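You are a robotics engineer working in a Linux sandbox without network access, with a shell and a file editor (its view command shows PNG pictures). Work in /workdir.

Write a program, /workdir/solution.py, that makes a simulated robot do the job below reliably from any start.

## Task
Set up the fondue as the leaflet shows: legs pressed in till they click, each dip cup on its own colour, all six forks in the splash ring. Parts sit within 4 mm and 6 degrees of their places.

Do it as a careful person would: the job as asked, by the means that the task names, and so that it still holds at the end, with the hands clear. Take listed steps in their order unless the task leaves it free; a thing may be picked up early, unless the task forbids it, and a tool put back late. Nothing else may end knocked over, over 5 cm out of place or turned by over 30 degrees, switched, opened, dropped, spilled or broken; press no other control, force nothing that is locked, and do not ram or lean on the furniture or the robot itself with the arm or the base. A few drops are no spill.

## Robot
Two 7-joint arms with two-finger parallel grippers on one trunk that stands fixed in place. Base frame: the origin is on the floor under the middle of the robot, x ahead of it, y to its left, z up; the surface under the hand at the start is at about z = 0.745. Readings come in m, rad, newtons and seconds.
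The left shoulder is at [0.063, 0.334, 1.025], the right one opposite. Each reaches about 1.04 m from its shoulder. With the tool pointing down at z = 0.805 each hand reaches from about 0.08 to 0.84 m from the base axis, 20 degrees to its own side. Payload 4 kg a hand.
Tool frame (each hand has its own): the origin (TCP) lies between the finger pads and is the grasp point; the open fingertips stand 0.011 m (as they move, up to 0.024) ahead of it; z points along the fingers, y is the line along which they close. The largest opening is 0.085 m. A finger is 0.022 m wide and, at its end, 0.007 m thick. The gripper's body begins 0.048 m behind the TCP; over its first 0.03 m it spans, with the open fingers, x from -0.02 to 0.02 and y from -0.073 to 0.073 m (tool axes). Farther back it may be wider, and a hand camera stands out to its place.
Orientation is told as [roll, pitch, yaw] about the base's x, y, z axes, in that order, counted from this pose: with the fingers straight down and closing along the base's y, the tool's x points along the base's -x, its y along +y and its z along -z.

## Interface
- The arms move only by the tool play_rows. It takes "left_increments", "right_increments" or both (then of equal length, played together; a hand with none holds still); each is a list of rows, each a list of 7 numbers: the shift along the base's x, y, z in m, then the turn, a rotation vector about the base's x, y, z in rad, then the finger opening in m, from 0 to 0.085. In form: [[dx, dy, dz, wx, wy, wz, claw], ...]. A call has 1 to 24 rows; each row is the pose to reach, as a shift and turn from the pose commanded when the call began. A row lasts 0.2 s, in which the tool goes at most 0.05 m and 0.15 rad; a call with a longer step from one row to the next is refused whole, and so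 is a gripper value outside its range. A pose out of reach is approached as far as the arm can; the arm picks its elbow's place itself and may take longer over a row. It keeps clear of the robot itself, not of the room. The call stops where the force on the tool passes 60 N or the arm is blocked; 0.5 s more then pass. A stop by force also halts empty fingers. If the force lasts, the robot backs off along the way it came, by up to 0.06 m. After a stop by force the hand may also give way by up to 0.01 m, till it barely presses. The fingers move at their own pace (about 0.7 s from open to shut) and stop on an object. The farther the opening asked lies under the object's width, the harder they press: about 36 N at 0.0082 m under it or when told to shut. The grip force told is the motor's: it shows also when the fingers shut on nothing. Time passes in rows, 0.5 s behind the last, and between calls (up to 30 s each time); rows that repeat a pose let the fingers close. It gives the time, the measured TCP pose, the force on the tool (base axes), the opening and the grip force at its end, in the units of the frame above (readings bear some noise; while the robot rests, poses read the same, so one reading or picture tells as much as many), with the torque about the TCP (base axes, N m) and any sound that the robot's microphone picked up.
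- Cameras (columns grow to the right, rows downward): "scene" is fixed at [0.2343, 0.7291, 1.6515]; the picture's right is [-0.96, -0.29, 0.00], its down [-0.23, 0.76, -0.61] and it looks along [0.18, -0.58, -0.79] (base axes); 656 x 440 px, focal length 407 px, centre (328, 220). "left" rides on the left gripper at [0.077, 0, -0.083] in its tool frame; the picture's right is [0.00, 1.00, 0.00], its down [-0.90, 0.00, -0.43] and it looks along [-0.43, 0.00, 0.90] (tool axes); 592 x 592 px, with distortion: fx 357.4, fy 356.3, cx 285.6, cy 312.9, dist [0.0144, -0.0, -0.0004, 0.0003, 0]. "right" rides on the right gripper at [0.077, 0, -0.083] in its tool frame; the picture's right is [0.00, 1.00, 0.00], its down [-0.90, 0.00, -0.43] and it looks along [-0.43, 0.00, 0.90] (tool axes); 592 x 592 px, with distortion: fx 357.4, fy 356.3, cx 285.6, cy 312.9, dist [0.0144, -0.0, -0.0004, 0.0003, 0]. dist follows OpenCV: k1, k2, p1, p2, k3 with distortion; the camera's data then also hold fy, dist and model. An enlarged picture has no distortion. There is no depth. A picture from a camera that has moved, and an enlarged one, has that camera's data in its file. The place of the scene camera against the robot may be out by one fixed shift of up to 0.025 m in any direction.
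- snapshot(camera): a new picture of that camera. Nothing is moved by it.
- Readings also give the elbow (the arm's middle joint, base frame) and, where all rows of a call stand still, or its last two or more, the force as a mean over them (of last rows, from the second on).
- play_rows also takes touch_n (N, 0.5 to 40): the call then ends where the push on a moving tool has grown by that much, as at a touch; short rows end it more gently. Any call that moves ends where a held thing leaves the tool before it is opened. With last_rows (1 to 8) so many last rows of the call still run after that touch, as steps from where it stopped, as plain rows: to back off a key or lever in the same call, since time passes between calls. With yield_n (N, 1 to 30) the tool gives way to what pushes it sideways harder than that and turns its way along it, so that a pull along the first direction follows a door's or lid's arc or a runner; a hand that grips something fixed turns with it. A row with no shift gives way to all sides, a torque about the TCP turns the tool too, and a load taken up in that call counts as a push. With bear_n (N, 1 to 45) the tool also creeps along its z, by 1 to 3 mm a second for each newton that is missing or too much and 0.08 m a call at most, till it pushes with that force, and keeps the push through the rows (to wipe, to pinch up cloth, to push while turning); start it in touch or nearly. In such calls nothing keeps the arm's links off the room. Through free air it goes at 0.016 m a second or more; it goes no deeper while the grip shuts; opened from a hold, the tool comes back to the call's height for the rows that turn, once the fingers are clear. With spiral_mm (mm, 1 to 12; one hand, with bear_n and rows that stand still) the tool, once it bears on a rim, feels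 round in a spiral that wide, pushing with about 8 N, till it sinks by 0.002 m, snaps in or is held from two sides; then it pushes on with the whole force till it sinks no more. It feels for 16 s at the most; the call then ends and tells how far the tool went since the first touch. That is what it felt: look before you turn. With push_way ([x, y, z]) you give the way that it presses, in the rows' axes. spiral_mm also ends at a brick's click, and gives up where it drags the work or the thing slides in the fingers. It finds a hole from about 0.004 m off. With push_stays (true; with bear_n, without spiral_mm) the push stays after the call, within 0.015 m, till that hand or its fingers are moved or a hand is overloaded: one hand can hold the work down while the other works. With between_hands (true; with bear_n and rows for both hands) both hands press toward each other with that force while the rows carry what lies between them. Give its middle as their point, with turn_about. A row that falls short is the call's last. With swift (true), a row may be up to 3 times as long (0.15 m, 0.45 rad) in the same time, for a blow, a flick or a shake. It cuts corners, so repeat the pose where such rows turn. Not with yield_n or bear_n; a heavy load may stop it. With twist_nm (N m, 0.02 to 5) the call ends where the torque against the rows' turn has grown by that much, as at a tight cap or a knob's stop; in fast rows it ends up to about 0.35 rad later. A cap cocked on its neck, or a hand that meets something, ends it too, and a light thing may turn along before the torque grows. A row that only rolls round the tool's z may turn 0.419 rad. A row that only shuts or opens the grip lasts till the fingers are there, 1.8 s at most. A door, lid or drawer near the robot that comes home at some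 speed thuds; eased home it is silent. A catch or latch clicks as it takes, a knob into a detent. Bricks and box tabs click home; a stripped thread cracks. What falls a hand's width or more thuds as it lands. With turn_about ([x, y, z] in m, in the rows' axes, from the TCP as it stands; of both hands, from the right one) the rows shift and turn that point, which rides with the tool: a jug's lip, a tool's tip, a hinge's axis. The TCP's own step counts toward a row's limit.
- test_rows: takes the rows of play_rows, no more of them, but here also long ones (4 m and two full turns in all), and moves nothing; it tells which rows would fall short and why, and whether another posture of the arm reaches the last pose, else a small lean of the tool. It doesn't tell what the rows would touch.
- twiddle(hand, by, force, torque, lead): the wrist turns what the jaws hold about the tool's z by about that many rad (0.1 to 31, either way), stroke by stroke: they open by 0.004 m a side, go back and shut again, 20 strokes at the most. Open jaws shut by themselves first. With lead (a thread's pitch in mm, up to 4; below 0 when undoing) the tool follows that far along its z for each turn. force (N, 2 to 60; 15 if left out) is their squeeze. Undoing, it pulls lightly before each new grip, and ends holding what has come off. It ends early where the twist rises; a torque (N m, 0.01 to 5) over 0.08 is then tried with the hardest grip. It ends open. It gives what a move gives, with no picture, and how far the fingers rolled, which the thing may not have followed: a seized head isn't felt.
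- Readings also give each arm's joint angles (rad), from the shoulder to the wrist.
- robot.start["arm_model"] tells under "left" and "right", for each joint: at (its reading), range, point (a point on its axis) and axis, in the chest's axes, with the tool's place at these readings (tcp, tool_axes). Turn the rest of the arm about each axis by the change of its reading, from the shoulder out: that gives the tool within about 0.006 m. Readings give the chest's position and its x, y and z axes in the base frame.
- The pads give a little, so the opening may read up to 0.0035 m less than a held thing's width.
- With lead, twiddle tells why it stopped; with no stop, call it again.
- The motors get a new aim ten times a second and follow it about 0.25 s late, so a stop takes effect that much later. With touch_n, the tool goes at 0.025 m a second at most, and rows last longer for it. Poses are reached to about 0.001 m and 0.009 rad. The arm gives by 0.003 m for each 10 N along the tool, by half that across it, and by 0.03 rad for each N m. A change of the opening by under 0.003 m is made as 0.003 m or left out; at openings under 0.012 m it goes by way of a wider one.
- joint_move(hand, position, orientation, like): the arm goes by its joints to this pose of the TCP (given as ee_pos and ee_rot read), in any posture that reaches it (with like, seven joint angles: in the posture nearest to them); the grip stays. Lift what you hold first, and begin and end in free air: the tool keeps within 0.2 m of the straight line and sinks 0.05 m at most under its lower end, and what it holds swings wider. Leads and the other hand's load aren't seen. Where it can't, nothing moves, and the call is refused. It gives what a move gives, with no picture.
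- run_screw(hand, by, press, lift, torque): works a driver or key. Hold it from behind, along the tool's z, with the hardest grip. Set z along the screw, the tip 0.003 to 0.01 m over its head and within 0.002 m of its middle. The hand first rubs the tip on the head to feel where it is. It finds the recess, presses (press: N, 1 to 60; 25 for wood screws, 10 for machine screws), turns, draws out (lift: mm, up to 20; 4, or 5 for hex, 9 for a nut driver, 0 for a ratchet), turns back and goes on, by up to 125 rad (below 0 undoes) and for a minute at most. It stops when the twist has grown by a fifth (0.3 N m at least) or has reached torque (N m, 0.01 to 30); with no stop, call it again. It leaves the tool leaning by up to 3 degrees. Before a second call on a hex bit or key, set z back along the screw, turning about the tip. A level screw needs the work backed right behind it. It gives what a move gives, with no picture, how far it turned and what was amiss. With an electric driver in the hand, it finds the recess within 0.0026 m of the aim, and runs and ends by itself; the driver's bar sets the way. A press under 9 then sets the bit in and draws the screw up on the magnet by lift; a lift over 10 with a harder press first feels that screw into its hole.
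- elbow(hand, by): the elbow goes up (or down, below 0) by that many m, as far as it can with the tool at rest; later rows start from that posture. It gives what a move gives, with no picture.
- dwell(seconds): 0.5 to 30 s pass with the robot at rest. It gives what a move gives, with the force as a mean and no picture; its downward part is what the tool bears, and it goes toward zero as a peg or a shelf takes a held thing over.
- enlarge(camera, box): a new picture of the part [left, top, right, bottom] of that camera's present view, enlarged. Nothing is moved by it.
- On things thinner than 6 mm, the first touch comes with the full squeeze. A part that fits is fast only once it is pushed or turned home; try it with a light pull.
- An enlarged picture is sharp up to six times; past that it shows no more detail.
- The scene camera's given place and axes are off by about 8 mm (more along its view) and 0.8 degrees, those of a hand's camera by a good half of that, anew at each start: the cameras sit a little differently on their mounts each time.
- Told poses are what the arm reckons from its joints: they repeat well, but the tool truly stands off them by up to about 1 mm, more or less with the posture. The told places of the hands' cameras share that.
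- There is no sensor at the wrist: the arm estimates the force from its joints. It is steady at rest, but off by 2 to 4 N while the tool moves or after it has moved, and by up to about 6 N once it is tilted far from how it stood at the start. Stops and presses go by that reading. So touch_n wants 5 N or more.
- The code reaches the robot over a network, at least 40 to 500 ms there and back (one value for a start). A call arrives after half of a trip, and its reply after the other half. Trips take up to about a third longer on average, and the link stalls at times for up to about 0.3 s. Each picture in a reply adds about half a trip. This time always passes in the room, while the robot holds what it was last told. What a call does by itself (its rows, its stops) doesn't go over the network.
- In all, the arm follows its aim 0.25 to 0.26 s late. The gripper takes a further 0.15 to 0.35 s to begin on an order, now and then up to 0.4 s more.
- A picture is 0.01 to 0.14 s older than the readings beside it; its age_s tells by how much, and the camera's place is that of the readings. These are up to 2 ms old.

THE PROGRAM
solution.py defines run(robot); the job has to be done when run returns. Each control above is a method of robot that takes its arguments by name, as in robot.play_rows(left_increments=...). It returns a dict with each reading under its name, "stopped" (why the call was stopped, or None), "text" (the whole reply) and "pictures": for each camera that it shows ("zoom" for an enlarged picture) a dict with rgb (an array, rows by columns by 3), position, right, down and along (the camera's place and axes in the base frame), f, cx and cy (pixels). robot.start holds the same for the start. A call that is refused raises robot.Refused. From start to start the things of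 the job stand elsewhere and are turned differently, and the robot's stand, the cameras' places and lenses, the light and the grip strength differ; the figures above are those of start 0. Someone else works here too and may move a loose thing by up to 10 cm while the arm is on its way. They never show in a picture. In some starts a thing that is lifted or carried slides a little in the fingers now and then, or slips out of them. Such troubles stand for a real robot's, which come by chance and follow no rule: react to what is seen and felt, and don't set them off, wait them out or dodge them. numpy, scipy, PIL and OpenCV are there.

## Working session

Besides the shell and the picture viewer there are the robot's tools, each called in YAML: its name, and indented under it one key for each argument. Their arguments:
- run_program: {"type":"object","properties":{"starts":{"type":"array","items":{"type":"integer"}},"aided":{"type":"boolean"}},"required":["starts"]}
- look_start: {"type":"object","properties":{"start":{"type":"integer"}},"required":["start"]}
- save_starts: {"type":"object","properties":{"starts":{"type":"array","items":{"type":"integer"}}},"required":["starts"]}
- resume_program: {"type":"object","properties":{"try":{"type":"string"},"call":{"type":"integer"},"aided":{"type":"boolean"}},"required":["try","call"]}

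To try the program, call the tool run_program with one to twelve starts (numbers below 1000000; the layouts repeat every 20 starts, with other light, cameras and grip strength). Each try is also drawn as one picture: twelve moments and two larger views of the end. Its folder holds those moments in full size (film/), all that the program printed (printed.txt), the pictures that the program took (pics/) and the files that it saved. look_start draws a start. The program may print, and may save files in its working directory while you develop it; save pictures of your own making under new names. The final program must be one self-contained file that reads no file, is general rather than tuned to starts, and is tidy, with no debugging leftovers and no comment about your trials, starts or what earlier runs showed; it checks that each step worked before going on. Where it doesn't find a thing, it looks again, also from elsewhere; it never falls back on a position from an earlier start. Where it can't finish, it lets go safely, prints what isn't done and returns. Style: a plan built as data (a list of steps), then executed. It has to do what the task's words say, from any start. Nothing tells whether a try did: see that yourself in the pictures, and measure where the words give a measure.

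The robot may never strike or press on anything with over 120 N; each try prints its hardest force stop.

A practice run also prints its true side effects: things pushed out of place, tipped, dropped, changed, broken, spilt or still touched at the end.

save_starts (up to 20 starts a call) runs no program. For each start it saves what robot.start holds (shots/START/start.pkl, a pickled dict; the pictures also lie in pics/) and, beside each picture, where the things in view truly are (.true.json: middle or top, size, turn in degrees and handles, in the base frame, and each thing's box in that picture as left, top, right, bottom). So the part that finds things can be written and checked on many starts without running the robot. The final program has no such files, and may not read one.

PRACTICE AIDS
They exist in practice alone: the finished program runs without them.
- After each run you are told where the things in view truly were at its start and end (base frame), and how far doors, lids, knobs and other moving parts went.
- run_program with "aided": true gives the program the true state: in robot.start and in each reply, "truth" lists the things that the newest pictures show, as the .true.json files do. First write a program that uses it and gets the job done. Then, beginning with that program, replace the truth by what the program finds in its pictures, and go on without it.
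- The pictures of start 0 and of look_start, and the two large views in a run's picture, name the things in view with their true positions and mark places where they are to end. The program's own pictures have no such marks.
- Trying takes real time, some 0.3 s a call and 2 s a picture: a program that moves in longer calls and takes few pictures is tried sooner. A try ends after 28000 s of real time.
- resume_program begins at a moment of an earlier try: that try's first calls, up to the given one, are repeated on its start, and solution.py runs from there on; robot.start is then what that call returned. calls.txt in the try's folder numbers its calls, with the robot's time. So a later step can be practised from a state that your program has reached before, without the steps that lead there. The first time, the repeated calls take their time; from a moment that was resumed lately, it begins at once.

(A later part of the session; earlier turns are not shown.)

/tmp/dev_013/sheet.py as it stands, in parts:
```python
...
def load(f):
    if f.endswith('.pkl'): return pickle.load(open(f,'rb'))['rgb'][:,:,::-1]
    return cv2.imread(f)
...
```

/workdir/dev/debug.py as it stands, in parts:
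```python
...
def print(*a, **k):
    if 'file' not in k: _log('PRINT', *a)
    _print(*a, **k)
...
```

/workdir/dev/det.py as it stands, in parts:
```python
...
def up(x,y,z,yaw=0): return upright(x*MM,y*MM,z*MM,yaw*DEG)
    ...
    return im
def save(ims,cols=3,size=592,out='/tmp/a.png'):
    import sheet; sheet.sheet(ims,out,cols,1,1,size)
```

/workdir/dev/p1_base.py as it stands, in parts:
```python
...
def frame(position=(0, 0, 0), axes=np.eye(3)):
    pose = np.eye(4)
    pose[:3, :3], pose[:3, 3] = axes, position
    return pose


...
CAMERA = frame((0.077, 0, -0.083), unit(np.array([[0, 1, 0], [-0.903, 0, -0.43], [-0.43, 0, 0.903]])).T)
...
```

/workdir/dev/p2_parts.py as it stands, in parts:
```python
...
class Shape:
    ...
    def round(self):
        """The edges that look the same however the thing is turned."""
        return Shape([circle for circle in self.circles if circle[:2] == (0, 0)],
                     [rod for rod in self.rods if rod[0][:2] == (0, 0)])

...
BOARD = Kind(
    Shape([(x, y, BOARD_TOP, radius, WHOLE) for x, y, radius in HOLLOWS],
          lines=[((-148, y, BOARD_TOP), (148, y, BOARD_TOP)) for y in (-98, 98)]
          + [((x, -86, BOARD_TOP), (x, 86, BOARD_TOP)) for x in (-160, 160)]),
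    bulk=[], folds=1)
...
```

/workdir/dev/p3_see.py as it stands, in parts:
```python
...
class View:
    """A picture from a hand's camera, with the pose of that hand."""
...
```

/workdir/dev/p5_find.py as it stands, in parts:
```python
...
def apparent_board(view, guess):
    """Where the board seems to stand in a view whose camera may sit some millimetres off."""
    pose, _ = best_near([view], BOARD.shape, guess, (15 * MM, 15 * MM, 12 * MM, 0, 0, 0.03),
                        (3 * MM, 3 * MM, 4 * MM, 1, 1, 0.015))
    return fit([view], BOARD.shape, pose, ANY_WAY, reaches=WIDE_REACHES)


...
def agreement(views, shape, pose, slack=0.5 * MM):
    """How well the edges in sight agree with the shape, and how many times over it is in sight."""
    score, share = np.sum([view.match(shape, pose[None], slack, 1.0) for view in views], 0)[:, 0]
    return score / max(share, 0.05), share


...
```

run_program:
  starts: [72,73,74,75,76,77,78,79,80,81,82,83]

```text
start 72: the program ran to its end; ended at 738 s after 356 calls; force stops 0; side effects: none; picture: runs/031_start72/film.png
truly, at the start (base frame, m): fondue board middle [0.559, 0.06, 0.755], turned -90.0 degrees; burner cup middle [0.405, 0.135, 0.762], turned 91.0 degrees; flame regulator middle [0.508, 0.343, 0.756], turned 167.0 degrees; pot ring middle [0.557, 0.516, 0.751], turned 13.0 degrees; fondue pot middle [0.52, -0.284, 0.787], turned 80.0 degrees; splash ring middle [0.793, 0.526, 0.756], turned 146.0 degrees; fondue fork middle [0.64, -0.15, 0.842], turned -90.0 degrees; fondue fork middle [0.64, -0.195, 0.842], turned -90.0 degrees; fondue fork middle [0.64, -0.24, 0.842], turned -90.0 degrees; fondue fork middle [0.69, -0.15, 0.842], turned -90.0 degrees; fondue fork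 middle [0.69, -0.195, 0.842], turned -90.0 degrees; fondue fork middle [0.69, -0.24, 0.842], turned -90.0 degrees; green dip cup middle [0.738, 0.062, 0.765], turned -56.0 degrees; yellow dip cup middle [0.755, -0.055, 0.765], turned 37.0 degrees; blue dip cup middle [0.73, 0.196, 0.765], turned -167.0 degrees; white dip cup middle [0.804, -0.206, 0.765], turned -156.0 degrees
truly, at the end (base frame, m): fondue board middle [0.559, 0.06, 0.755], turned -90.0 degrees; pot ring middle [0.572, 0.059, 0.827], turned -90.0 degrees; fondue pot middle [0.574, 0.021, 0.869], turned -69.0 degrees; splash ring middle [0.559, 0.059, 0.916], turned 30.0 degrees; fondue fork middle [0.559, 0.105, 0.928], turned -30.0 degrees; fondue fork middle [0.598, 0.082, 0.928], turned -75.0 degrees; fondue fork middle [0.559, 0.013, 0.928], turned -106.0 degrees; fondue fork middle [0.598, 0.036, 0.928], turned -60.0 degrees; fondue fork middle [0.519, 0.036, 0.928], turned -45.0 degrees; green dip cup middle [0.509, 0.18, 0.773], turned -10.0 degrees; yellow dip cup middle [0.51, -0.064, 0.773], turned 82.0 degrees; blue dip cup middle [0.609, 0.181, 0.773], turned 179.0 degrees; white dip cup middle [0.61, -0.063, 0.773], turned -36.0 degrees; stand leg middle [0.635, 0.06, 0.793], turned -94.0 degrees
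The fondue is set up.

start 73: the program ran to its end; ended at 701 s after 380 calls; force stops 0; side effects: none; picture: runs/031_start73/film.png
truly, at the start (base frame, m): fondue board middle [0.407, -0.055, 0.755], turned -85.0 degrees; burner cup middle [0.288, 0.213, 0.762], turned -112.0 degrees; flame regulator middle [0.389, 0.167, 0.756], turned 102.0 degrees; pot ring middle [0.334, 0.388, 0.751], turned 112.0 degrees; fondue pot middle [0.332, -0.335, 0.787], turned 8.0 degrees; splash ring middle [0.555, 0.388, 0.756], turned 145.0 degrees; fondue fork middle [0.492, -0.28, 0.842], turned -90.0 degrees; fondue fork middle [0.492, -0.325, 0.842], turned -90.0 degrees; fondue fork middle [0.492, -0.37, 0.842], turned -90.0 degrees; fondue fork middle [0.542, -0.28, 0.842], turned -90.0 degrees; fondue fork middle [0.542, -0.325, 0.842], turned -90.0 degrees; fondue fork middle [0.542, -0.37, 0.842], turned -90.0 degrees; green dip cup middle [0.584, -0.203, 0.765], turned 5.0 degrees; yellow dip cup middle [0.586, -0.06, 0.765], turned -71.0 degrees; blue dip cup middle [0.717, 0.212, 0.765], turned 31.0 degrees; white dip cup middle [0.62, -0.303, 0.765], turned -19.0 degrees
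truly, at the end (base frame, m): fondue board middle [0.407, -0.055, 0.755], turned -85.0 degrees; pot ring middle [0.399, -0.045, 0.827], turned 35.0 degrees; fondue pot middle [0.423, -0.091, 0.869], turned -65.0 degrees; splash ring middle [0.407, -0.055, 0.916], turned -25.0 degrees; fondue fork middle [0.403, -0.009, 0.928], turned -40.0 degrees; fondue fork middle [0.444, -0.028, 0.928], turned -56.0 degrees; fondue fork middle [0.41, -0.1, 0.928], turned 20.0 degrees; fondue fork middle [0.365, -0.035, 0.928], turned -25.0 degrees; fondue fork middle [0.369, -0.081, 0.928], turned -71.0 degrees; fondue fork middle [0.448, -0.074, 0.928], turned -10.0 degrees; green dip cup middle [0.347, 0.062, 0.773], turned 55.0 degrees; yellow dip cup middle [0.368, -0.181, 0.773], turned -127.0 degrees; blue dip cup middle [0.447, 0.071, 0.773], turned 6.0 degrees; white dip cup middle [0.466, -0.173, 0.773], turned 106.0 degrees; stand leg middle [0.374, -0.124, 0.793], turned -119.0 degrees; stand leg middle [0.483, -0.049, 0.793], turned -119.0 degrees
splash ring: the part is not where it was
The fondue is set up.

start 74: the program ran to its end; ended at 815 s after 394 calls; force stops 0; side effects: none; picture: runs/031_start74/film.png
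truly, at the start (base frame, m): fondue board middle [0.41, 0.08, 0.755], turned -90.0 degrees; burner cup middle [0.297, 0.322, 0.762], turned -61.0 degrees; flame regulator middle [0.395, 0.333, 0.756], turned -102.0 degrees; pot ring middle [0.339, 0.481, 0.751], turned 85.0 degrees; fondue pot middle [0.346, -0.235, 0.787], turned -1.0 degrees; splash ring middle [0.589, 0.471, 0.756], turned -141.0 degrees; fondue fork middle [0.49, -0.15, 0.842], turned -90.0 degrees; fondue fork middle [0.49, -0.195, 0.842], turned -90.0 degrees; fondue fork middle [0.49, -0.24, 0.842], turned -90.0 degrees; fondue fork middle [0.54, -0.15, 0.842], turned -90.0 degrees; fondue fork middle [0.54, -0.195, 0.842], turned -90.0 degrees; fondue fork middle [0.54, -0.24, 0.842], turned -90.0 degrees; green dip cup middle [0.594, 0.158, 0.765], turned -167.0 degrees; yellow dip cup middle [0.585, 0.052, 0.765], turned -162.0 degrees; blue dip cup middle [0.256, 0.226, 0.765], turned -75.0 degrees; white dip cup middle [0.632, -0.113, 0.765], turned -67.0 degrees
truly, at the end (base frame, m): fondue board middle [0.41, 0.08, 0.755], turned -90.0 degrees; burner cup middle [0.41, 0.08, 0.77], turned -87.0 degrees; pot ring middle [0.404, 0.091, 0.827], turned 30.0 degrees; fondue pot middle [0.424, 0.043, 0.869], turned -70.0 degrees; splash ring middle [0.41, 0.08, 0.916], turned 150.0 degrees; fondue fork middle [0.41, 0.126, 0.928], turned -30.0 degrees; fondue fork middle [0.45, 0.103, 0.928], turned -60.0 degrees; fondue fork middle [0.41, 0.034, 0.928], turned 16.0 degrees; fondue fork middle [0.37, 0.103, 0.928], turned 0.0 degrees; fondue fork middle [0.37, 0.057, 0.928], turned -75.0 degrees; fondue fork middle [0.45, 0.058, 0.928], turned -15.0 degrees; green dip cup middle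 [0.36, 0.202, 0.773], turned -167.0 degrees; yellow dip cup middle [0.361, -0.042, 0.773], turned -132.0 degrees; blue dip cup middle [0.46, 0.203, 0.773], turned -59.0 degrees; white dip cup middle [0.461, -0.041, 0.773], turned -79.0 degrees; stand leg middle [0.486, 0.08, 0.793], turned -120.0 degrees
pot ring: the part has slipped out of the fingers
The fondue is set up.

start 75: the program ran to its end; ended at 755 s after 392 calls; force stops 0; side effects: none; picture: runs/031_start75/film.png
truly, at the start (base frame, m): fondue board middle [0.46, 0.08, 0.755], turned -90.0 degrees; burner cup middle [0.324, 0.345, 0.762], turned -158.0 degrees; flame regulator middle [0.309, 0.163, 0.756], turned -97.0 degrees; pot ring middle [0.46, 0.509, 0.751], turned 95.0 degrees; fondue pot middle [0.419, -0.293, 0.787], turned -81.0 degrees; splash ring middle [0.687, 0.486, 0.756], turned -105.0 degrees; fondue fork middle [0.605, -0.153, 0.842], turned -65.0 degrees; fondue fork middle [0.624, -0.194, 0.842], turned -65.0 degrees; fondue fork middle [0.643, -0.234, 0.842], turned -65.0 degrees; fondue fork middle [0.65, -0.132, 0.842], turned -65.0 degrees; fondue fork middle [0.669, -0.172, 0.842], turned -65.0 degrees; fondue fork middle [0.688, -0.213, 0.842], turned -65.0 degrees; green dip cup middle [0.644, -0.015, 0.765], turned -66.0 degrees; yellow dip cup middle [0.632, 0.089, 0.765], turned -124.0 degrees; blue dip cup middle [0.627, 0.185, 0.765], turned 169.0 degrees; white dip cup middle [0.311, 0.066, 0.765], turned -78.0 degrees
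truly, at the end (base frame, m): fondue board middle [0.46, 0.08, 0.755], turned -90.0 degrees; burner cup middle [0.461, 0.08, 0.77], turned -173.0 degrees; pot ring middle [0.454, 0.091, 0.827], turned 30.0 degrees; fondue pot middle [0.473, 0.042, 0.869], turned -70.0 degrees; splash ring middle [0.459, 0.08, 0.916], turned -150.0 degrees; fondue fork middle [0.419, 0.103, 0.928], turned -5.0 degrees; fondue fork middle [0.499, 0.103, 0.928], turned -65.0 degrees; fondue fork middle [0.419, 0.058, 0.928], turned -19.0 degrees; fondue fork middle [0.459, 0.035, 0.928], turned -50.0 degrees; fondue fork middle [0.499, 0.058, 0.928], turned -36.0 degrees; green dip cup middle [0.41, 0.202, 0.773], turned -66.0 degrees; yellow dip cup middle [0.41, -0.042, 0.773], turned -153.0 degrees; blue dip cup middle [0.509, 0.202, 0.773], turned 169.0 degrees; white dip cup middle [0.511, -0.042, 0.773], turned -78.0 degrees
flame regulator: the fingers did not close on the part
The fondue is set up.

start 76: the program ran to its end; ended at 626 s after 353 calls; force stops 0; side effects: none; picture: runs/031_start76/film.png
truly, at the start (base frame, m): fondue board middle [0.41, 0.13, 0.755], turned -90.0 degrees; burner cup middle [0.257, 0.238, 0.762], turned -76.0 degrees; flame regulator middle [0.259, 0.345, 0.756], turned 81.0 degrees; pot ring middle [0.366, 0.537, 0.751], turned 78.0 degrees; fondue pot middle [0.36, -0.199, 0.787], turned 85.0 degrees; splash ring middle [0.606, 0.532, 0.756], turned -72.0 degrees; fondue fork middle [0.486, -0.099, 0.842], turned -97.0 degrees; fondue fork middle [0.48, -0.143, 0.842], turned -97.0 degrees; fondue fork middle [0.475, -0.188, 0.842], turned -97.0 degrees; fondue fork middle [0.536, -0.105, 0.842],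 turned -97.0 degrees; fondue fork middle [0.53, -0.15, 0.842], turned -97.0 degrees; fondue fork middle [0.524, -0.194, 0.842], turned -97.0 degrees; green dip cup middle [0.621, 0.029, 0.765], turned 24.0 degrees; yellow dip cup middle [0.558, 0.179, 0.765], turned -83.0 degrees; blue dip cup middle [0.636, 0.172, 0.765], turned -98.0 degrees; white dip cup middle [0.632, -0.159, 0.765], turned 0.0 degrees
truly, at the end (base frame, m): fondue board middle [0.41, 0.13, 0.755], turned -90.0 degrees; burner cup middle [0.409, 0.13, 0.77], turned -76.0 degrees; pot ring middle [0.404, 0.141, 0.827], turned 30.0 degrees; fondue pot middle [0.424, 0.093, 0.869], turned -71.0 degrees; splash ring middle [0.41, 0.13, 0.916], turned -90.0 degrees; fondue fork middle [0.411, 0.177, 0.928], turned -158.0 degrees; fondue fork middle [0.45, 0.107, 0.928], turned -23.0 degrees; fondue fork middle [0.37, 0.108, 0.928], turned -68.0 degrees; fondue fork middle [0.37, 0.154, 0.928], turned 8.0 degrees; fondue fork middle [0.41, 0.084, 0.928], turned 7.0 degrees; fondue fork middle [0.45, 0.153, 0.928], turned -98.0 degrees; green dip cup middle [0.36, 0.252, 0.773], turned 39.0 degrees; yellow dip cup middle [0.36, 0.008, 0.773], turned -68.0 degrees; blue dip cup middle [0.46, 0.252, 0.773], turned -83.0 degrees; white dip cup middle [0.46, 0.008, 0.773], turned -15.0 degrees; stand leg middle [0.372, 0.064, 0.793], turned 179.0 degrees
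The fondue is set up.

start 77: the program ran to its end; ended at 638 s after 383 calls; force stops 0; side effects: none; picture: runs/031_start77/film.png
truly, at the start (base frame, m): fondue board middle [0.441, 0.035, 0.755], turned -88.0 degrees; burner cup middle [0.275, 0.187, 0.762], turned -5.0 degrees; flame regulator middle [0.658, 0.365, 0.756], turned 161.0 degrees; pot ring middle [0.331, 0.414, 0.751], turned -177.0 degrees; fondue pot middle [0.333, -0.286, 0.787], turned -70.0 degrees; splash ring middle [0.514, 0.5, 0.756], turned 76.0 degrees; fondue fork middle [0.483, -0.212, 0.842], turned -74.0 degrees; fondue fork middle [0.495, -0.255, 0.842], turned -74.0 degrees; fondue fork middle [0.507, -0.298, 0.842], turned -74.0 degrees; fondue fork middle [0.531, -0.198, 0.842], turned -74.0 degrees; fondue fork middle [0.543, -0.242, 0.842], turned -74.0 degrees; fondue fork middle [0.555, -0.285, 0.842], turned -74.0 degrees; green dip cup middle [0.633, -0.185, 0.765], turned -92.0 degrees; yellow dip cup middle [0.267, 0.015, 0.765], turned -28.0 degrees; blue dip cup middle [0.625, -0.108, 0.765], turned 18.0 degrees; white dip cup middle [0.632, 0.055, 0.765], turned 154.0 degrees
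truly, at the end (base frame, m): fondue board middle [0.441, 0.035, 0.755], turned -88.0 degrees; pot ring middle [0.435, 0.023, 0.827], turned 152.0 degrees; fondue pot middle [0.456, -0.002, 0.869], turned -68.0 degrees; splash ring middle [0.441, 0.034, 0.916], turned 32.0 degrees; fondue fork middle [0.401, 0.055, 0.928], turned 3.0 degrees; fondue fork middle [0.479, 0.058, 0.928], turned -57.0 degrees; fondue fork middle [0.481, 0.012, 0.928], turned -12.0 degrees; fondue fork middle [0.439, 0.079, 0.928], turned -27.0 degrees; fondue fork middle [0.402, 0.009, 0.928], turned -72.0 degrees; fondue fork middle [0.443, -0.013, 0.928], turned 33.0 degrees; green dip cup middle [0.385, 0.155, 0.773], turned 1.0 degrees; yellow dip cup middle [0.396, -0.09, 0.773], turned 34.0 degrees; blue dip cup middle [0.486, 0.158, 0.773], turned -39.0 degrees; white dip cup middle [0.495, -0.086, 0.773], turned 126.0 degrees; stand leg middle [0.405, -0.033, 0.793], turned -132.0 degrees; stand leg middle [0.4, 0.099, 0.793], turned -117.0 degrees
splash ring: the part is not where it was
The fondue is set up.

start 78: the program ran to its end; ended at 1009 s after 457 calls; force stops 0; side effects: none; picture: runs/031_start78/film.png
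truly, at the start (base frame, m): fondue board middle [0.388, -0.041, 0.755], turned -95.0 degrees; burner cup middle [0.296, 0.188, 0.762], turned 126.0 degrees; flame regulator middle [0.393, 0.237, 0.756], turned -139.0 degrees; pot ring middle [0.406, 0.454, 0.751], turned 71.0 degrees; fondue pot middle [0.309, -0.464, 0.787], turned -76.0 degrees; splash ring middle [0.677, 0.391, 0.756], turned -94.0 degrees; fondue fork middle [0.462, -0.251, 0.842], turned -94.0 degrees; fondue fork middle [0.459, -0.296, 0.842], turned -94.0 degrees; fondue fork middle [0.456, -0.341, 0.842], turned -94.0 degrees; fondue fork middle [0.512, -0.255, 0.842], turned -94.0 degrees; fondue fork middle [0.509, -0.3, 0.842], turned -94.0 degrees; fondue fork middle [0.506, -0.345, 0.842], turned -94.0 degrees; green dip cup middle [0.55, -0.041, 0.765], turned -110.0 degrees; yellow dip cup middle [0.646, 0.271, 0.765], turned 80.0 degrees; blue dip cup middle [0.587, 0.092, 0.765], turned -48.0 degrees; white dip cup middle [0.64, -0.228, 0.765], turned 63.0 degrees
truly, at the end (base frame, m): fondue board middle [0.388, -0.041, 0.755], turned -95.0 degrees; burner cup middle [0.388, -0.041, 0.77], turned 122.0 degrees; pot ring middle [0.383, -0.03, 0.827], turned 25.0 degrees; fondue pot middle [0.4, -0.078, 0.869], turned -74.0 degrees; splash ring middle [0.389, -0.04, 0.916], turned -155.0 degrees; fondue fork middle [0.426, -0.066, 0.928], turned -25.0 degrees; fondue fork middle [0.43, -0.02, 0.928], turned 5.0 degrees; fondue fork middle [0.392, 0.006, 0.928], turned 23.0 degrees; fondue fork middle [0.384, -0.086, 0.928], turned 8.0 degrees; fondue fork middle [0.346, -0.059, 0.928], turned -81.0 degrees; yellow dip cup middle [0.328, -0.158, 0.773], turned 86.0 degrees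; blue dip cup middle [0.449, 0.077, 0.773], turned -39.0 degrees; white dip cup middle [0.427, -0.166, 0.773], turned 61.0 degrees; stand leg middle [0.345, -0.103, 0.793], turned -175.0 degrees; fork stand middle [0.484, -0.298, 0.791], turned -94.0 degrees
flame regulator: the part is not where it was
pot ring: the part has slipped out of the fingers
pot: the part has slipped out of the fingers
The fondue is set up.

start 79: the program ran to its end; ended at 648 s after 356 calls; force stops 0; side effects: none; picture: runs/031_start79/film.png
truly, at the start (base frame, m): fondue board middle [0.432, 0.118, 0.755], turned -90.0 degrees; burner cup middle [0.303, 0.383, 0.762], turned 82.0 degrees; flame regulator middle [0.637, 0.508, 0.756], turned 83.0 degrees; pot ring middle [0.35, 0.58, 0.751], turned 94.0 degrees; fondue pot middle [0.363, -0.238, 0.787], turned -87.0 degrees; splash ring middle [0.518, 0.528, 0.756], turned 178.0 degrees; fondue fork middle [0.538, -0.149, 0.842], turned -99.0 degrees; fondue fork middle [0.531, -0.194, 0.842], turned -99.0 degrees; fondue fork middle [0.524, -0.238, 0.842], turned -99.0 degrees; fondue fork middle [0.587, -0.157, 0.842], turned -99.0 degrees; fondue fork middle [0.58, -0.201, 0.842], turned -99.0 degrees; fondue fork middle [0.573, -0.246, 0.842], turned -99.0 degrees; green dip cup middle [0.626, -0.015, 0.765], turned 79.0 degrees; yellow dip cup middle [0.629, 0.188, 0.765], turned 18.0 degrees; blue dip cup middle [0.483, 0.394, 0.765], turned 50.0 degrees; white dip cup middle [0.683, -0.103, 0.765], turned 171.0 degrees
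truly, at the end (base frame, m): fondue board middle [0.432, 0.118, 0.755], turned -90.0 degrees; burner cup middle [0.433, 0.119, 0.77], turned 37.0 degrees; flame regulator middle [0.433, 0.118, 0.79], turned 31.0 degrees; pot ring middle [0.426, 0.129, 0.827], turned 30.0 degrees; fondue pot middle [0.447, 0.081, 0.869], turned -68.0 degrees; splash ring middle [0.432, 0.119, 0.916], turned 151.0 degrees; fondue fork middle [0.431, 0.164, 0.928], turned -23.0 degrees; fondue fork middle [0.392, 0.096, 0.928], turned -113.0 degrees; fondue fork middle [0.392, 0.141, 0.928], turned -8.0 degrees; fondue fork middle [0.472, 0.097, 0.928], turned -68.0 degrees; fondue fork middle [0.432, 0.072, 0.928], turned 7.0 degrees; green dip cup middle [0.381, 0.24, 0.773], turned 94.0 degrees; yellow dip cup middle [0.383, -0.004, 0.773], turned 34.0 degrees; blue dip cup middle [0.482, 0.24, 0.773], turned 35.0 degrees; white dip cup middle [0.483, -0.003, 0.773], turned -174.0 degrees; stand leg middle [0.508, 0.119, 0.793], turned -111.0 degrees
The fondue is set up.

start 80: the program ran to its end; ended at 903 s after 505 calls; force stops 0; side effects: none; picture: runs/031_start80/film.png
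truly, at the start (base frame, m): fondue board middle [0.397, 0.009, 0.755], turned -93.0 degrees; burner cup middle [0.266, 0.283, 0.762], turned -99.0 degrees; flame regulator middle [0.391, 0.237, 0.756], turned 18.0 degrees; pot ring middle [0.327, 0.408, 0.751], turned 1.0 degrees; fondue pot middle [0.339, -0.243, 0.787], turned 1.0 degrees; splash ring middle [0.581, 0.489, 0.756], turned 43.0 degrees; fondue fork middle [0.523, -0.234, 0.842], turned -83.0 degrees; fondue fork middle [0.528, -0.278, 0.842], turned -83.0 degrees; fondue fork middle [0.533, -0.323, 0.842], turned -83.0 degrees; fondue fork middle [0.573, -0.228, 0.842], turned -83.0 degrees; fondue fork middle [0.578, -0.273, 0.842], turned -83.0 degrees; fondue fork middle [0.583, -0.317, 0.842], turned -83.0 degrees; green dip cup middle [0.594, -0.032, 0.765], turned -90.0 degrees; yellow dip cup middle [0.583, 0.052, 0.765], turned -106.0 degrees; blue dip cup middle [0.579, 0.154, 0.765], turned -67.0 degrees; white dip cup middle [0.557, -0.135, 0.765], turned 106.0 degrees
truly, at the end (base frame, m): fondue board middle [0.391, 0.012, 0.755], turned -92.0 degrees; burner cup middle [0.391, 0.012, 0.77], turned -130.0 degrees; pot ring middle [0.405, 0.012, 0.827], turned -92.0 degrees; fondue pot middle [0.405, -0.027, 0.869], turned -72.0 degrees; splash ring middle [0.392, 0.012, 0.916], turned -32.0 degrees; fondue fork middle [0.393, 0.059, 0.928], turned -11.0 degrees; fondue fork middle [0.431, -0.012, 0.928], turned -26.0 degrees; fondue fork middle [0.354, 0.037, 0.928], turned -10.0 degrees; fondue fork middle [0.351, -0.009, 0.928], turned -85.0 degrees; fondue fork middle [0.39, -0.034, 0.928], turned 35.0 degrees; green dip cup middle [0.345, 0.136, 0.773], turned -77.0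 degrees; yellow dip cup middle [0.338, -0.108, 0.773], turned -122.0 degrees; blue dip cup middle [0.445, 0.133, 0.773], turned -68.0 degrees; white dip cup middle [0.438, -0.111, 0.773], turned 164.0 degrees; stand leg middle [0.467, 0.01, 0.793], turned -106.0 degrees; stand leg middle [0.355, 0.079, 0.793], turned -1.0 degrees
leg 3: the part has slipped out of the fingers
leg 3: the part does not go into its seat
leg 3: the part has slipped out of the fingers
The fondue is set up.

start 81: the program ran to its end; ended at 780 s after 430 calls; force stops 0; side effects: none; picture: runs/031_start81/film.png
truly, at the start (base frame, m): fondue board middle [0.378, 0.148, 0.755], turned -92.0 degrees; burner cup middle [0.25, 0.394, 0.762], turned -174.0 degrees; flame regulator middle [0.377, 0.392, 0.756], turned -8.0 degrees; pot ring middle [0.355, 0.604, 0.751], turned 110.0 degrees; fondue pot middle [0.354, -0.185, 0.787], turned -108.0 degrees; splash ring middle [0.597, 0.547, 0.756], turned -2.0 degrees; fondue fork middle [0.492, -0.147, 0.842], turned -88.0 degrees; fondue fork middle [0.493, -0.192, 0.842], turned -88.0 degrees; fondue fork middle [0.495, -0.237, 0.842], turned -88.0 degrees; fondue fork middle [0.541, -0.145, 0.842], turned -88.0 degrees; fondue fork middle [0.543, -0.19, 0.842], turned -88.0 degrees; fondue fork middle [0.545, -0.235, 0.842], turned -88.0 degrees; green dip cup middle [0.618, 0.167, 0.765], turned 35.0 degrees; yellow dip cup middle [0.638, 0.074, 0.765], turned 0.0 degrees; blue dip cup middle [0.474, 0.399, 0.765], turned 82.0 degrees; white dip cup middle [0.541, 0.046, 0.765], turned -77.0 degrees
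truly, at the end (base frame, m): fondue board middle [0.373, 0.144, 0.755], turned -92.0 degrees; burner cup middle [0.374, 0.144, 0.77], turned 34.0 degrees; pot ring middle [0.367, 0.156, 0.827], turned 28.0 degrees; fondue pot middle [0.384, 0.107, 0.869], turned -72.0 degrees; splash ring middle [0.371, 0.145, 0.916], turned -32.0 degrees; fondue fork middle [0.373, 0.19, 0.928], turned 1.0 degrees; fondue fork middle [0.37, 0.099, 0.928], turned 103.0 degrees; fondue fork middle [0.331, 0.123, 0.928], turned -60.0 degrees; fondue fork middle [0.332, 0.169, 0.928], turned -15.0 degrees; fondue fork middle [0.41, 0.12, 0.928], turned -15.0 degrees; green dip cup middle [0.328, 0.268, 0.773], turned 33.0 degrees; yellow dip cup middle [0.317, 0.024, 0.773], turned -77.0 degrees; blue dip cup middle [0.427, 0.264, 0.773], turned 65.0 degrees; white dip cup middle [0.418, 0.021, 0.773], turned -79.0 degrees; stand leg middle [0.449, 0.141, 0.793], turned -104.0 degrees; stand leg middle [0.337, 0.211, 0.793], turned -140.0 degrees
splash ring: the part does not sit right
fork 6: the part has slipped out of the fingers
The fondue is set up.

start 82: the program ran to its end; ended at 644 s after 352 calls; force stops 0; side effects: none; picture: runs/031_start82/film.png
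truly, at the start (base frame, m): fondue board middle [0.481, 0.089, 0.755], turned -90.0 degrees; burner cup middle [0.349, 0.319, 0.762], turned 26.0 degrees; flame regulator middle [0.462, 0.344, 0.756], turned -93.0 degrees; pot ring middle [0.43, 0.468, 0.751], turned 177.0 degrees; fondue pot middle [0.397, -0.257, 0.787], turned -72.0 degrees; splash ring middle [0.665, 0.473, 0.756], turned 21.0 degrees; fondue fork middle [0.551, -0.165, 0.842], turned -88.0 degrees; fondue fork middle [0.553, -0.21, 0.842], turned -88.0 degrees; fondue fork middle [0.555, -0.255, 0.842], turned -88.0 degrees; fondue fork middle [0.601, -0.163, 0.842], turned -88.0 degrees; fondue fork middle [0.603, -0.208, 0.842], turned -88.0 degrees; fondue fork middle [0.604, -0.253, 0.842], turned -88.0 degrees; green dip cup middle [0.658, -0.02, 0.765], turned 151.0 degrees; yellow dip cup middle [0.671, 0.095, 0.765], turned 71.0 degrees; blue dip cup middle [0.651, 0.183, 0.765], turned -123.0 degrees; white dip cup middle [0.68, -0.151, 0.765], turned -153.0 degrees
truly, at the end (base frame, m): fondue board middle [0.481, 0.089, 0.755], turned -90.0 degrees; burner cup middle [0.481, 0.089, 0.77], turned -4.0 degrees; pot ring middle [0.475, 0.078, 0.827], turned 150.0 degrees; fondue pot middle [0.496, 0.052, 0.869], turned -68.0 degrees; splash ring middle [0.481, 0.089, 0.916], turned 31.0 degrees; fondue fork middle [0.481, 0.134, 0.928], turned -27.0 degrees; fondue fork middle [0.521, 0.112, 0.928], turned -42.0 degrees; fondue fork middle [0.44, 0.066, 0.928], turned -117.0 degrees; fondue fork middle [0.441, 0.112, 0.928], turned -12.0 degrees; fondue fork middle [0.521, 0.067, 0.928], turned -72.0 degrees; fondue fork middle [0.481, 0.043, 0.928], turned 33.0 degrees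; green dip cup middle [0.429, 0.211, 0.773], turned 166.0 degrees; yellow dip cup middle [0.432, -0.034, 0.773], turned 101.0 degrees; blue dip cup middle [0.53, 0.212, 0.773], turned -168.0 degrees; white dip cup middle [0.532, -0.032, 0.773], turned -3.0 degrees; stand leg middle [0.444, 0.023, 0.793], turned -118.0 degrees
The fondue is set up.

start 83: the program ran to its end; ended at 674 s after 399 calls; force stops 0; side effects: none; picture: runs/031_start83/film.png
truly, at the start (base frame, m): fondue board middle [0.444, 0.078, 0.755], turned -87.0 degrees; burner cup middle [0.324, 0.3, 0.762], turned -92.0 degrees; flame regulator middle [0.418, 0.319, 0.756], turned -163.0 degrees; pot ring middle [0.362, 0.532, 0.751], turned -176.0 degrees; fondue pot middle [0.393, -0.297, 0.787], turned -117.0 degrees; splash ring middle [0.549, 0.447, 0.756], turned 0.0 degrees; fondue fork middle [0.544, -0.183, 0.842], turned -93.0 degrees; fondue fork middle [0.541, -0.228, 0.842], turned -93.0 degrees; fondue fork middle [0.539, -0.273, 0.842], turned -93.0 degrees; fondue fork middle [0.594, -0.186, 0.842], turned -93.0 degrees; fondue fork middle [0.591, -0.231, 0.842], turned -93.0 degrees; fondue fork middle [0.589, -0.276, 0.842], turned -93.0 degrees; green dip cup middle [0.639, 0.025, 0.765], turned 48.0 degrees; yellow dip cup middle [0.654, -0.08, 0.765], turned -59.0 degrees; blue dip cup middle [0.631, 0.183, 0.765], turned -33.0 degrees; white dip cup middle [0.686, -0.257, 0.765], turned -173.0 degrees
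truly, at the end (base frame, m): fondue board middle [0.444, 0.078, 0.755], turned -87.0 degrees; burner cup middle [0.443, 0.077, 0.77], turned -134.0 degrees; flame regulator middle [0.443, 0.077, 0.79], turned 154.0 degrees; pot ring middle [0.439, 0.066, 0.827], turned 153.0 degrees; fondue pot middle [0.462, 0.043, 0.869], turned -64.0 degrees; splash ring middle [0.444, 0.078, 0.916], turned -27.0 degrees; fondue fork middle [0.442, 0.123, 0.928], turned -30.0 degrees; fondue fork middle [0.405, 0.053, 0.928], turned -75.0 degrees; fondue fork middle [0.486, 0.057, 0.928], turned -136.0 degrees; fondue fork middle [0.404, 0.098, 0.928], turned -1.0 degrees; fondue fork middle [0.482, 0.103, 0.928], turned -60.0 degrees; fondue fork middle [0.446, 0.031, 0.928], turned 15.0 degrees; green dip cup middle [0.387, 0.196, 0.773], turned 116.0 degrees; yellow dip cup middle [0.401, -0.048, 0.773], turned -100.0 degrees; blue dip cup middle [0.486, 0.202, 0.773], turned -26.0 degrees; white dip cup middle [0.501, -0.041, 0.773], turned -6.0 degrees
flame regulator: the part has slipped out of the fingers
The fondue is set up.
```

```bash
cd /workdir; ls runs/031_start81 runs/031_start81/pics | head -20; ls runs/031_start81/pics | wc -l; ls runs/031_start81/pics | tail -8; head -c 600 runs/031_start81/calls.txt
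```

```text
runs/031_start81:
calls.txt
film
film.png
pics
printed.txt
solution.py

runs/031_start81/pics:
000_left.json
000_left.png
000_right.json
000_right.png
000_scene.json
000_scene.png
007_left.json
007_left.png
010_left.json
010_left.png
013_left.json
240
470_left.json
470_left.png
472_left.json
472_left.png
474_left.json
474_left.png
476_left.json
476_left.png
1 1.3 s play_rows
2 3.7 s joint_move
3 4.6 s play_rows
4 8.5 s joint_move
5 10.8 s joint_move
6 10.9 s snapshot
7 17.0 s joint_move
8 17.1 s snapshot
9 23.0 s joint_move
10 23.1 s snapshot
11 24.8 s joint_move
12 25.0 s snapshot
13 27.5 s joint_move
14 27.7 s snapshot
15 29.9 s joint_move
16 30.0 s snapshot
17 32.3 s joint_move
18 32.5 s snapshot
19 35.1 s joint_move
20 41.0 s joint_move
21 42.1 s play_rows
22 42.2 s snapshot
23 48.0 s joint_move
24 48.2 s snapshot
25 49.8 s joint_move
26 50.0 s snapshot
27 52.9 s joint_move
28 53.0 s snapshot
29 55.5 s joint_move
30 55.6 s snapshot
31 58.1 s 
```

```bash
cd /workdir; cat > dev/endsheet.py <<'E'
"""endsheet.py RUN: for each start the review picture that shows the set best."""
import sys,glob,json,cv2,numpy as np
ims=[]
for d in sorted(glob.glob(f'runs/{sys.argv[1]}_start*'),key=lambda d:int(d.split('start')[1])):
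    fs=sorted(glob.glob(d+'/pics/*.png'))[-8:]
    best=None
    for f in fs:
        j=json.load(open(f[:-3]+'json')); im=cv2.imread(f)
        red=((im[...,2].astype(int)>1.9*im[...,1])&(im[...,2]>60))
        red[:170]=0
        sc=red.sum()
        if best is None or sc>best[0]: best=sc,f,im
    im=(255*(best[2][::-1,::-1]/255.)**.8).astype(np.uint8).copy()
    cv2.putText(im,d.split('_')[1],(8,30),0,1,(255,255,255),2); ims.append(cv2.resize(im,(440,440),interpolation=cv2.INTER_AREA))
while len(ims)%4: ims.append(0*ims[0])
cv2.imwrite('/tmp/a.png',np.vstack([np.hstack(ims[i:i+4]) for i in range(0,len(ims),4)]))
E
python3 dev/endsheet.py 031
```

```text
(no output)
```

View /tmp/a.png

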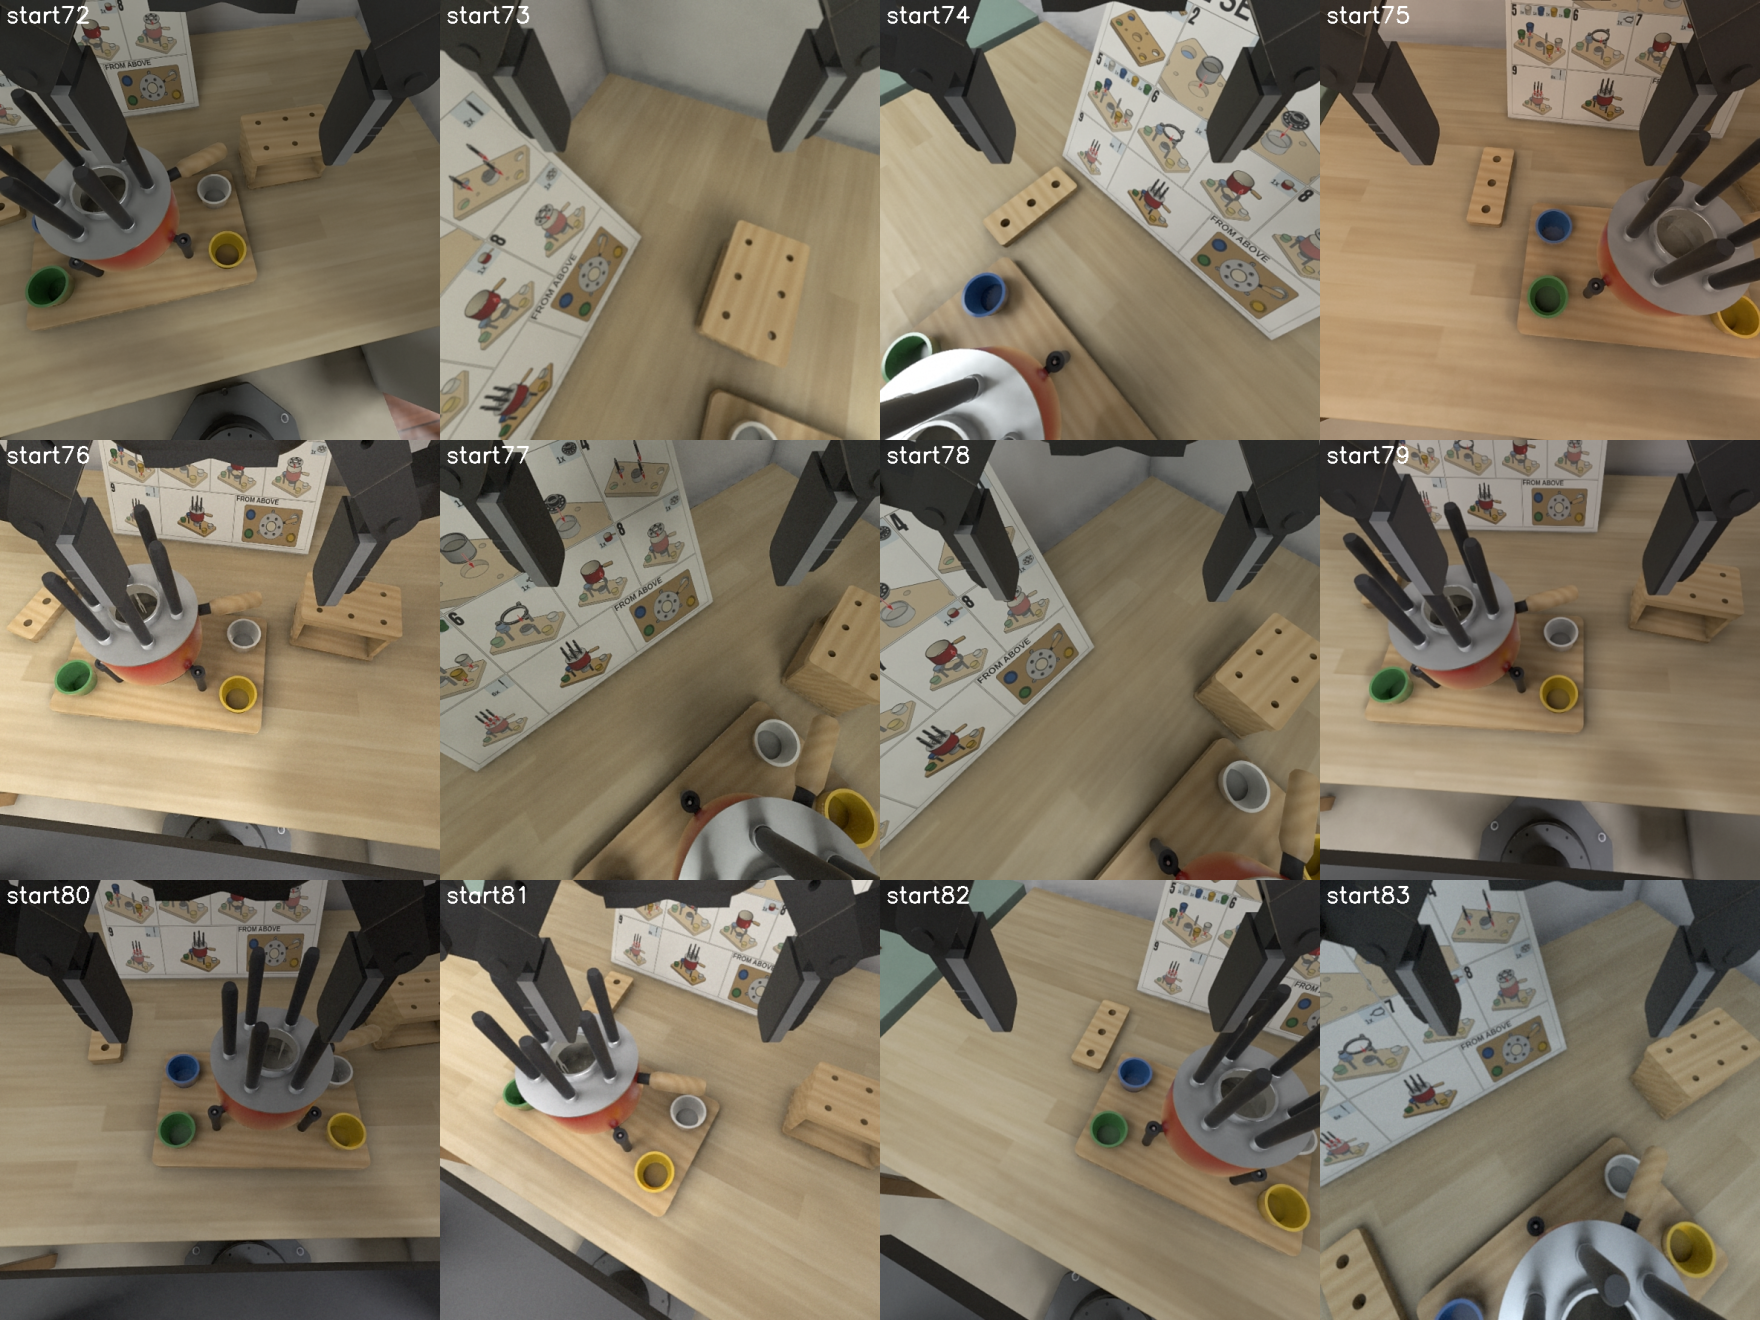

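```bash
cd /workdir; cat > dev/trace.py <<'E'
"""trace.py RUN_startS x y yaw: the board's apparent pose in each of the program's pictures."""
exec(open('dev/det.py').read())
import os
def pv(f):
    j=json.load(open(f[:-3]+'json')); j=dict(j); j['rgb']=cv2.imread(f)[:,:,::-1]
    l,_,r=np.linalg.svd(np.array([j['right'],j['down'],j['along']]).T); cam=frame(j['position'],l@r)
    return View(j,cam@inverse(CAMERA),CAMERA,.05)
if __name__=='__main__':
    b=up(float(sys.argv[2]),float(sys.argv[3]),745,float(sys.argv[4])); lo,hi=int(sys.argv[5]),int(sys.argv[6])
    for f in sorted(glob.glob(f'runs/{sys.argv[1]}/pics/*.png')):
        n=os.path.basename(f)
        if 'zoom' in n or 'scene' in n or not lo<=int(n[:3])<=hi: continue
        v=pv(f)
        if agreement([v],BOARD.shape,b)[1]<.15: continue
        p,s=apparent_board(v,b)
        if s>.45: print(n[:5],np.round((p-b)[:3,3]*1e3).astype(int),end=' | ')
E
cat runs/031_start81/pics/476_left.json | head -c 700; echo; ls runs/031_start81/pics/*.png | xargs -n1 basename | cut -c1-5 | tr '\n' ' '
```

```text
{"position": [0.3425, 0.461, 1.1816], "right": [-0.801, 0.5986, -0.0015], "down": [0.5402, 0.7239, 0.4292], "along": [0.2581, 0.343, -0.9032], "f": 357.4, "cx": 285.6, "cy": 312.9, "fy": 356.3, "dist": [0.0144, -0.0, -0.0004, 0.0003, 0], "model": "radial", "age_s": 0.112}
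000_l 000_r 000_s 007_l 010_l 013_l 015_l 017_l 020_l 022_l 028_r 031_r 033_r 035_r 038_r 040_r 047_l 056_l 062_l 068_l 076_l 082_l 087_l 094_l 095_z 100_l 101_z 105_l 106_z 113_l 114_z 122_l 124_l 132_l 133_z 140_l 142_l 149_l 150_z 157_l 161_l 169_l 174_l 179_l 187_l 192_l 196_l 204_l 210_l 214_l 222_l 227_l 232_l 240_l 245_l 249_l 256_l 264_l 266_l 268_l 271_l 275_l 282_l 288_l 291_l 294_l 296_l 298_l 300_l 303_l 305_l 307_l 310_r 312_r 314_r 316_r 321_l 327_l 332_l 336_r 344_r 345_z 350_r 352_r 360_r 361_z 366_r 368_r 376_r 377_z 382_r 384_r 391_r 392_z 398_r 400_r 407_r 408_z 413_r 417_r 423_r 425_r 427_r 429_r 433_l 435_l 437_l 440_l 444_r 451_r 452_z 458_r 461_r 463_r 465_r 467_r 470_l 472_l 474_l 476_l 
```

View /workdir/runs/031_start81/film.png

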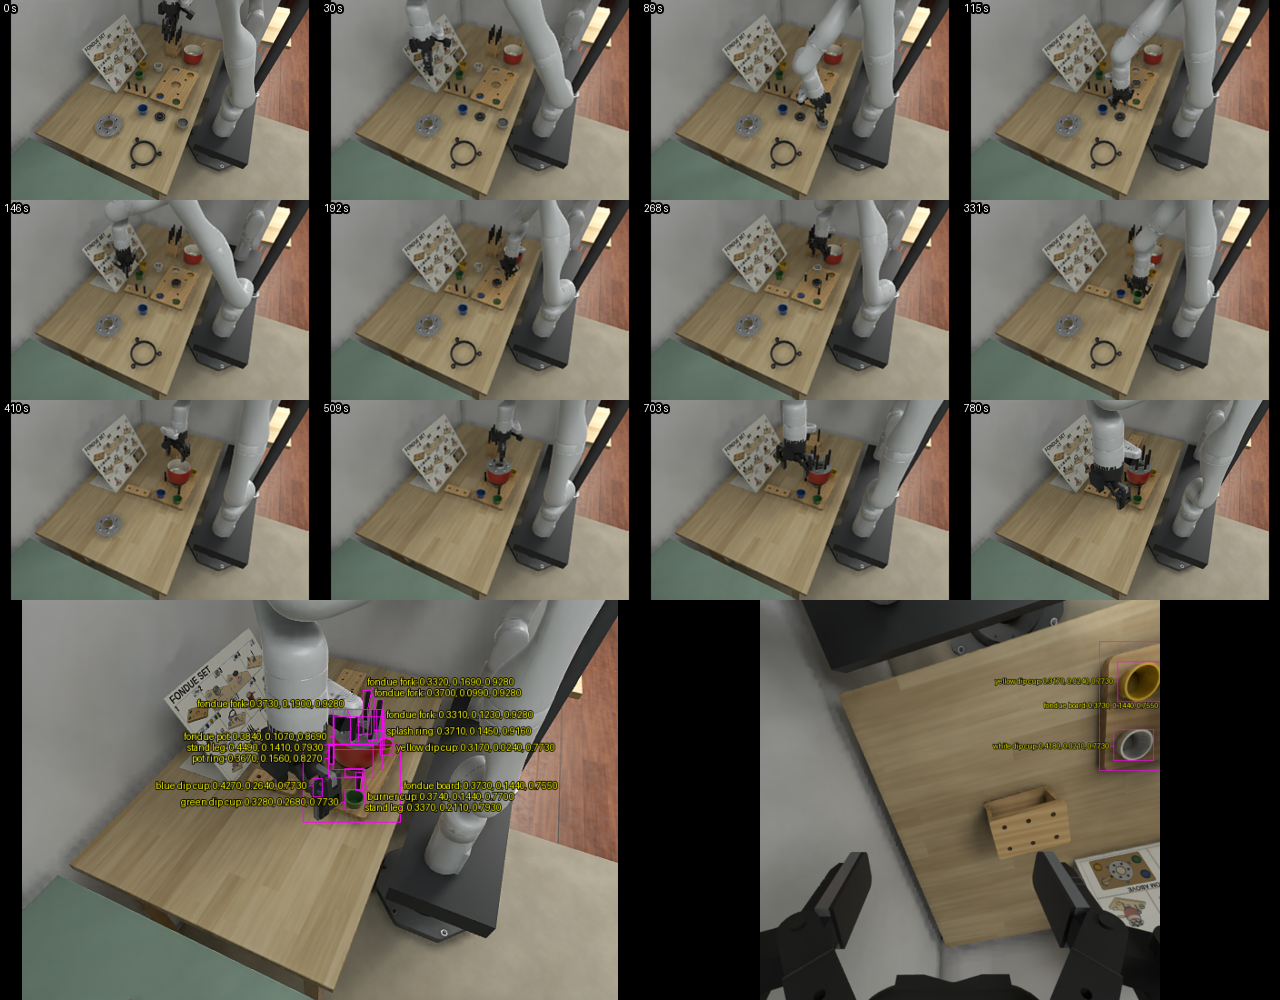

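```bash
cd /workdir; python3 dev/trace.py 031_start81 378 148 -91.6 0 999; echo; echo; python3 dev/trace.py 031_start80 397 9 -93 0 330
```

```text
000_l [ 3 -1 -3] | 000_r [ 1 -2 -9] | 007_l [ 3 -1 -3] | 010_l [ 2  4 -3] | 013_l [ 3 -1 -3] | 015_l [ 3 -2 -3] | 017_l [ 3  0 -3] | 022_l [ 3  0 -3] | 028_r [-2 -1 -8] | 031_r [ 2 -1 -7] | 033_r [ 2 -2 -9] | 035_r [ 2 -2 -8] | 038_r [ 1 -2 -8] | 040_r [  1  -2 -10] | 056_l [ 3  3 -2] | 062_l [ 3  3 -2] | 068_l [-2  3 -3] | 076_l [ 1  4 -3] | 082_l [ 2  4 -3] | 094_l [ 3  3 -2] | 100_l [ 2  4 -3] | 105_l [ 3  4 -2] | 113_l [-3  0 -2] | 122_l [-3  0 -3] | 124_l [-12  -2  -7] | 132_l [-4  0 -3] | 140_l [-4  0 -3] | 142_l [-5  0 -4] | 149_l [-4  0 -3] | 157_l [-4  0 -3] | 161_l [-2  0 -5] | 169_l [-2  0 -2] | 174_l [-3  0 -3] | 187_l [-5  0 -3] | 192_l [-5  0 -3] | 204_l [-2 -1 -2] | 210_l [-2 -1 -3] | 222_l [-4  0 -3] | 245_l [-2 -1 -3] | 316_r [-5 -6 21] | 437_l [-4  1 23] | 467_r [-5 -7 22] | 472_l [-2 -4 -2] | 

000_l [ 1  0 -5] | 000_r [-1  1  7] | 008_l [ 1  1 -4] | 011_l [-2  1 -4] | 014_l [-1  0 -4] | 016_l [ 0  1 -4] | 018_l [ 0  0 -5] | 023_l [ 2  1 -5] | 028_r [0 1 8] | 031_r [-2  0  8] | 033_r [-2  0  8] | 035_r [-1  1  9] | 040_r [0 1 8] | 056_l [-2  1 -4] | 062_l [-2  1 -4] | 068_l [-1  1 -4] | 076_l [-2  1 -4] | 082_l [-2  1 -4] | 094_l [-2  1 -4] | 102_l [-2  1 -4] | 112_l [-2  1 -5] | 117_l [-2  1 -5] | 122_l [-2  0 -4] | 130_l [-2  1 -5] | 140_l [ 0  2 -4] | 142_l [-1  1 -5] | 146_l [ 1  2 -6] | 150_r [-2  1  8] | 152_r [-2  2  9] | 156_r [0 2 8] | 168_l [-4  1 -4] | 173_l [-3  1 -4] | 178_l [-3  1 -4] | 185_l [-3  1 -4] | 205_l [-6  4 -4] | 207_l [-6  3 -6] | 211_l [-5  5 -6] | 214_r [-7  4  8] | 217_r [-6  5  9] | 221_r [-5  4  9] | 234_l [-5  4 -4] | 236_l [-5  2 -6] | 240_l [-4  4 -5] | 243_r [-7  3  8] |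 245_r [-6  4  9] | 250_r [-5  4  9] | 256_l [-6  4 -3] | 258_l [-7  4 -5] | 260_l [-7  2 -5] | 262_l [-5  2 -4] | 303_r [-1 -2  2] | 310_r [ 0 -3  6] | 315_r [-4  4  8] | 323_r [-6  4  8] | 328_r [-6  5  8] | 
```

```bash
cd /workdir; sed -n '76,104p' runs/031_start81/calls.txt | tr '\n' ';'; python3 - <<'E'
import cv2,numpy as np
fs=['087_left','094_left','095_zoom','105_left','106_zoom','113_left']
ims=[]
for f in fs:
    im=cv2.imread(f'/workdir/runs/031_start81/pics/{f}.png'); im=cv2.resize((255*(im/255.)**.7).astype(np.uint8),(560,560)); cv2.putText(im,f,(8,550),0,.8,(255,255,255),2); ims.append(im)
cv2.imwrite('/tmp/a.png',np.vstack([np.hstack(ims[:3]),np.hstack(ims[3:])]))
E
```

```text
76 150.4 s snapshot;77 150.7 s enlarge;78 151.9 s play_rows;79 154.1 s play_rows;80 155.2 s play_rows;81 155.4 s snapshot;82 155.6 s enlarge;83 157.0 s play_rows;84 158.6 s play_rows;85 159.7 s play_rows;86 159.8 s snapshot;87 160.1 s enlarge;88 161.4 s play_rows;89 163.5 s play_rows;90 180.6 s play_rows;91 181.6 s play_rows;92 181.8 s snapshot;93 182.1 s enlarge;94 183.3 s play_rows;95 184.9 s play_rows;96 191.8 s play_rows;97 194.1 s play_rows;98 195.4 s play_rows;99 197.0 s play_rows;100 197.2 s snapshot;101 200.2 s joint_move;102 200.4 s snapshot;103 204.6 s play_rows;104 206.0 s play_rows;
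```

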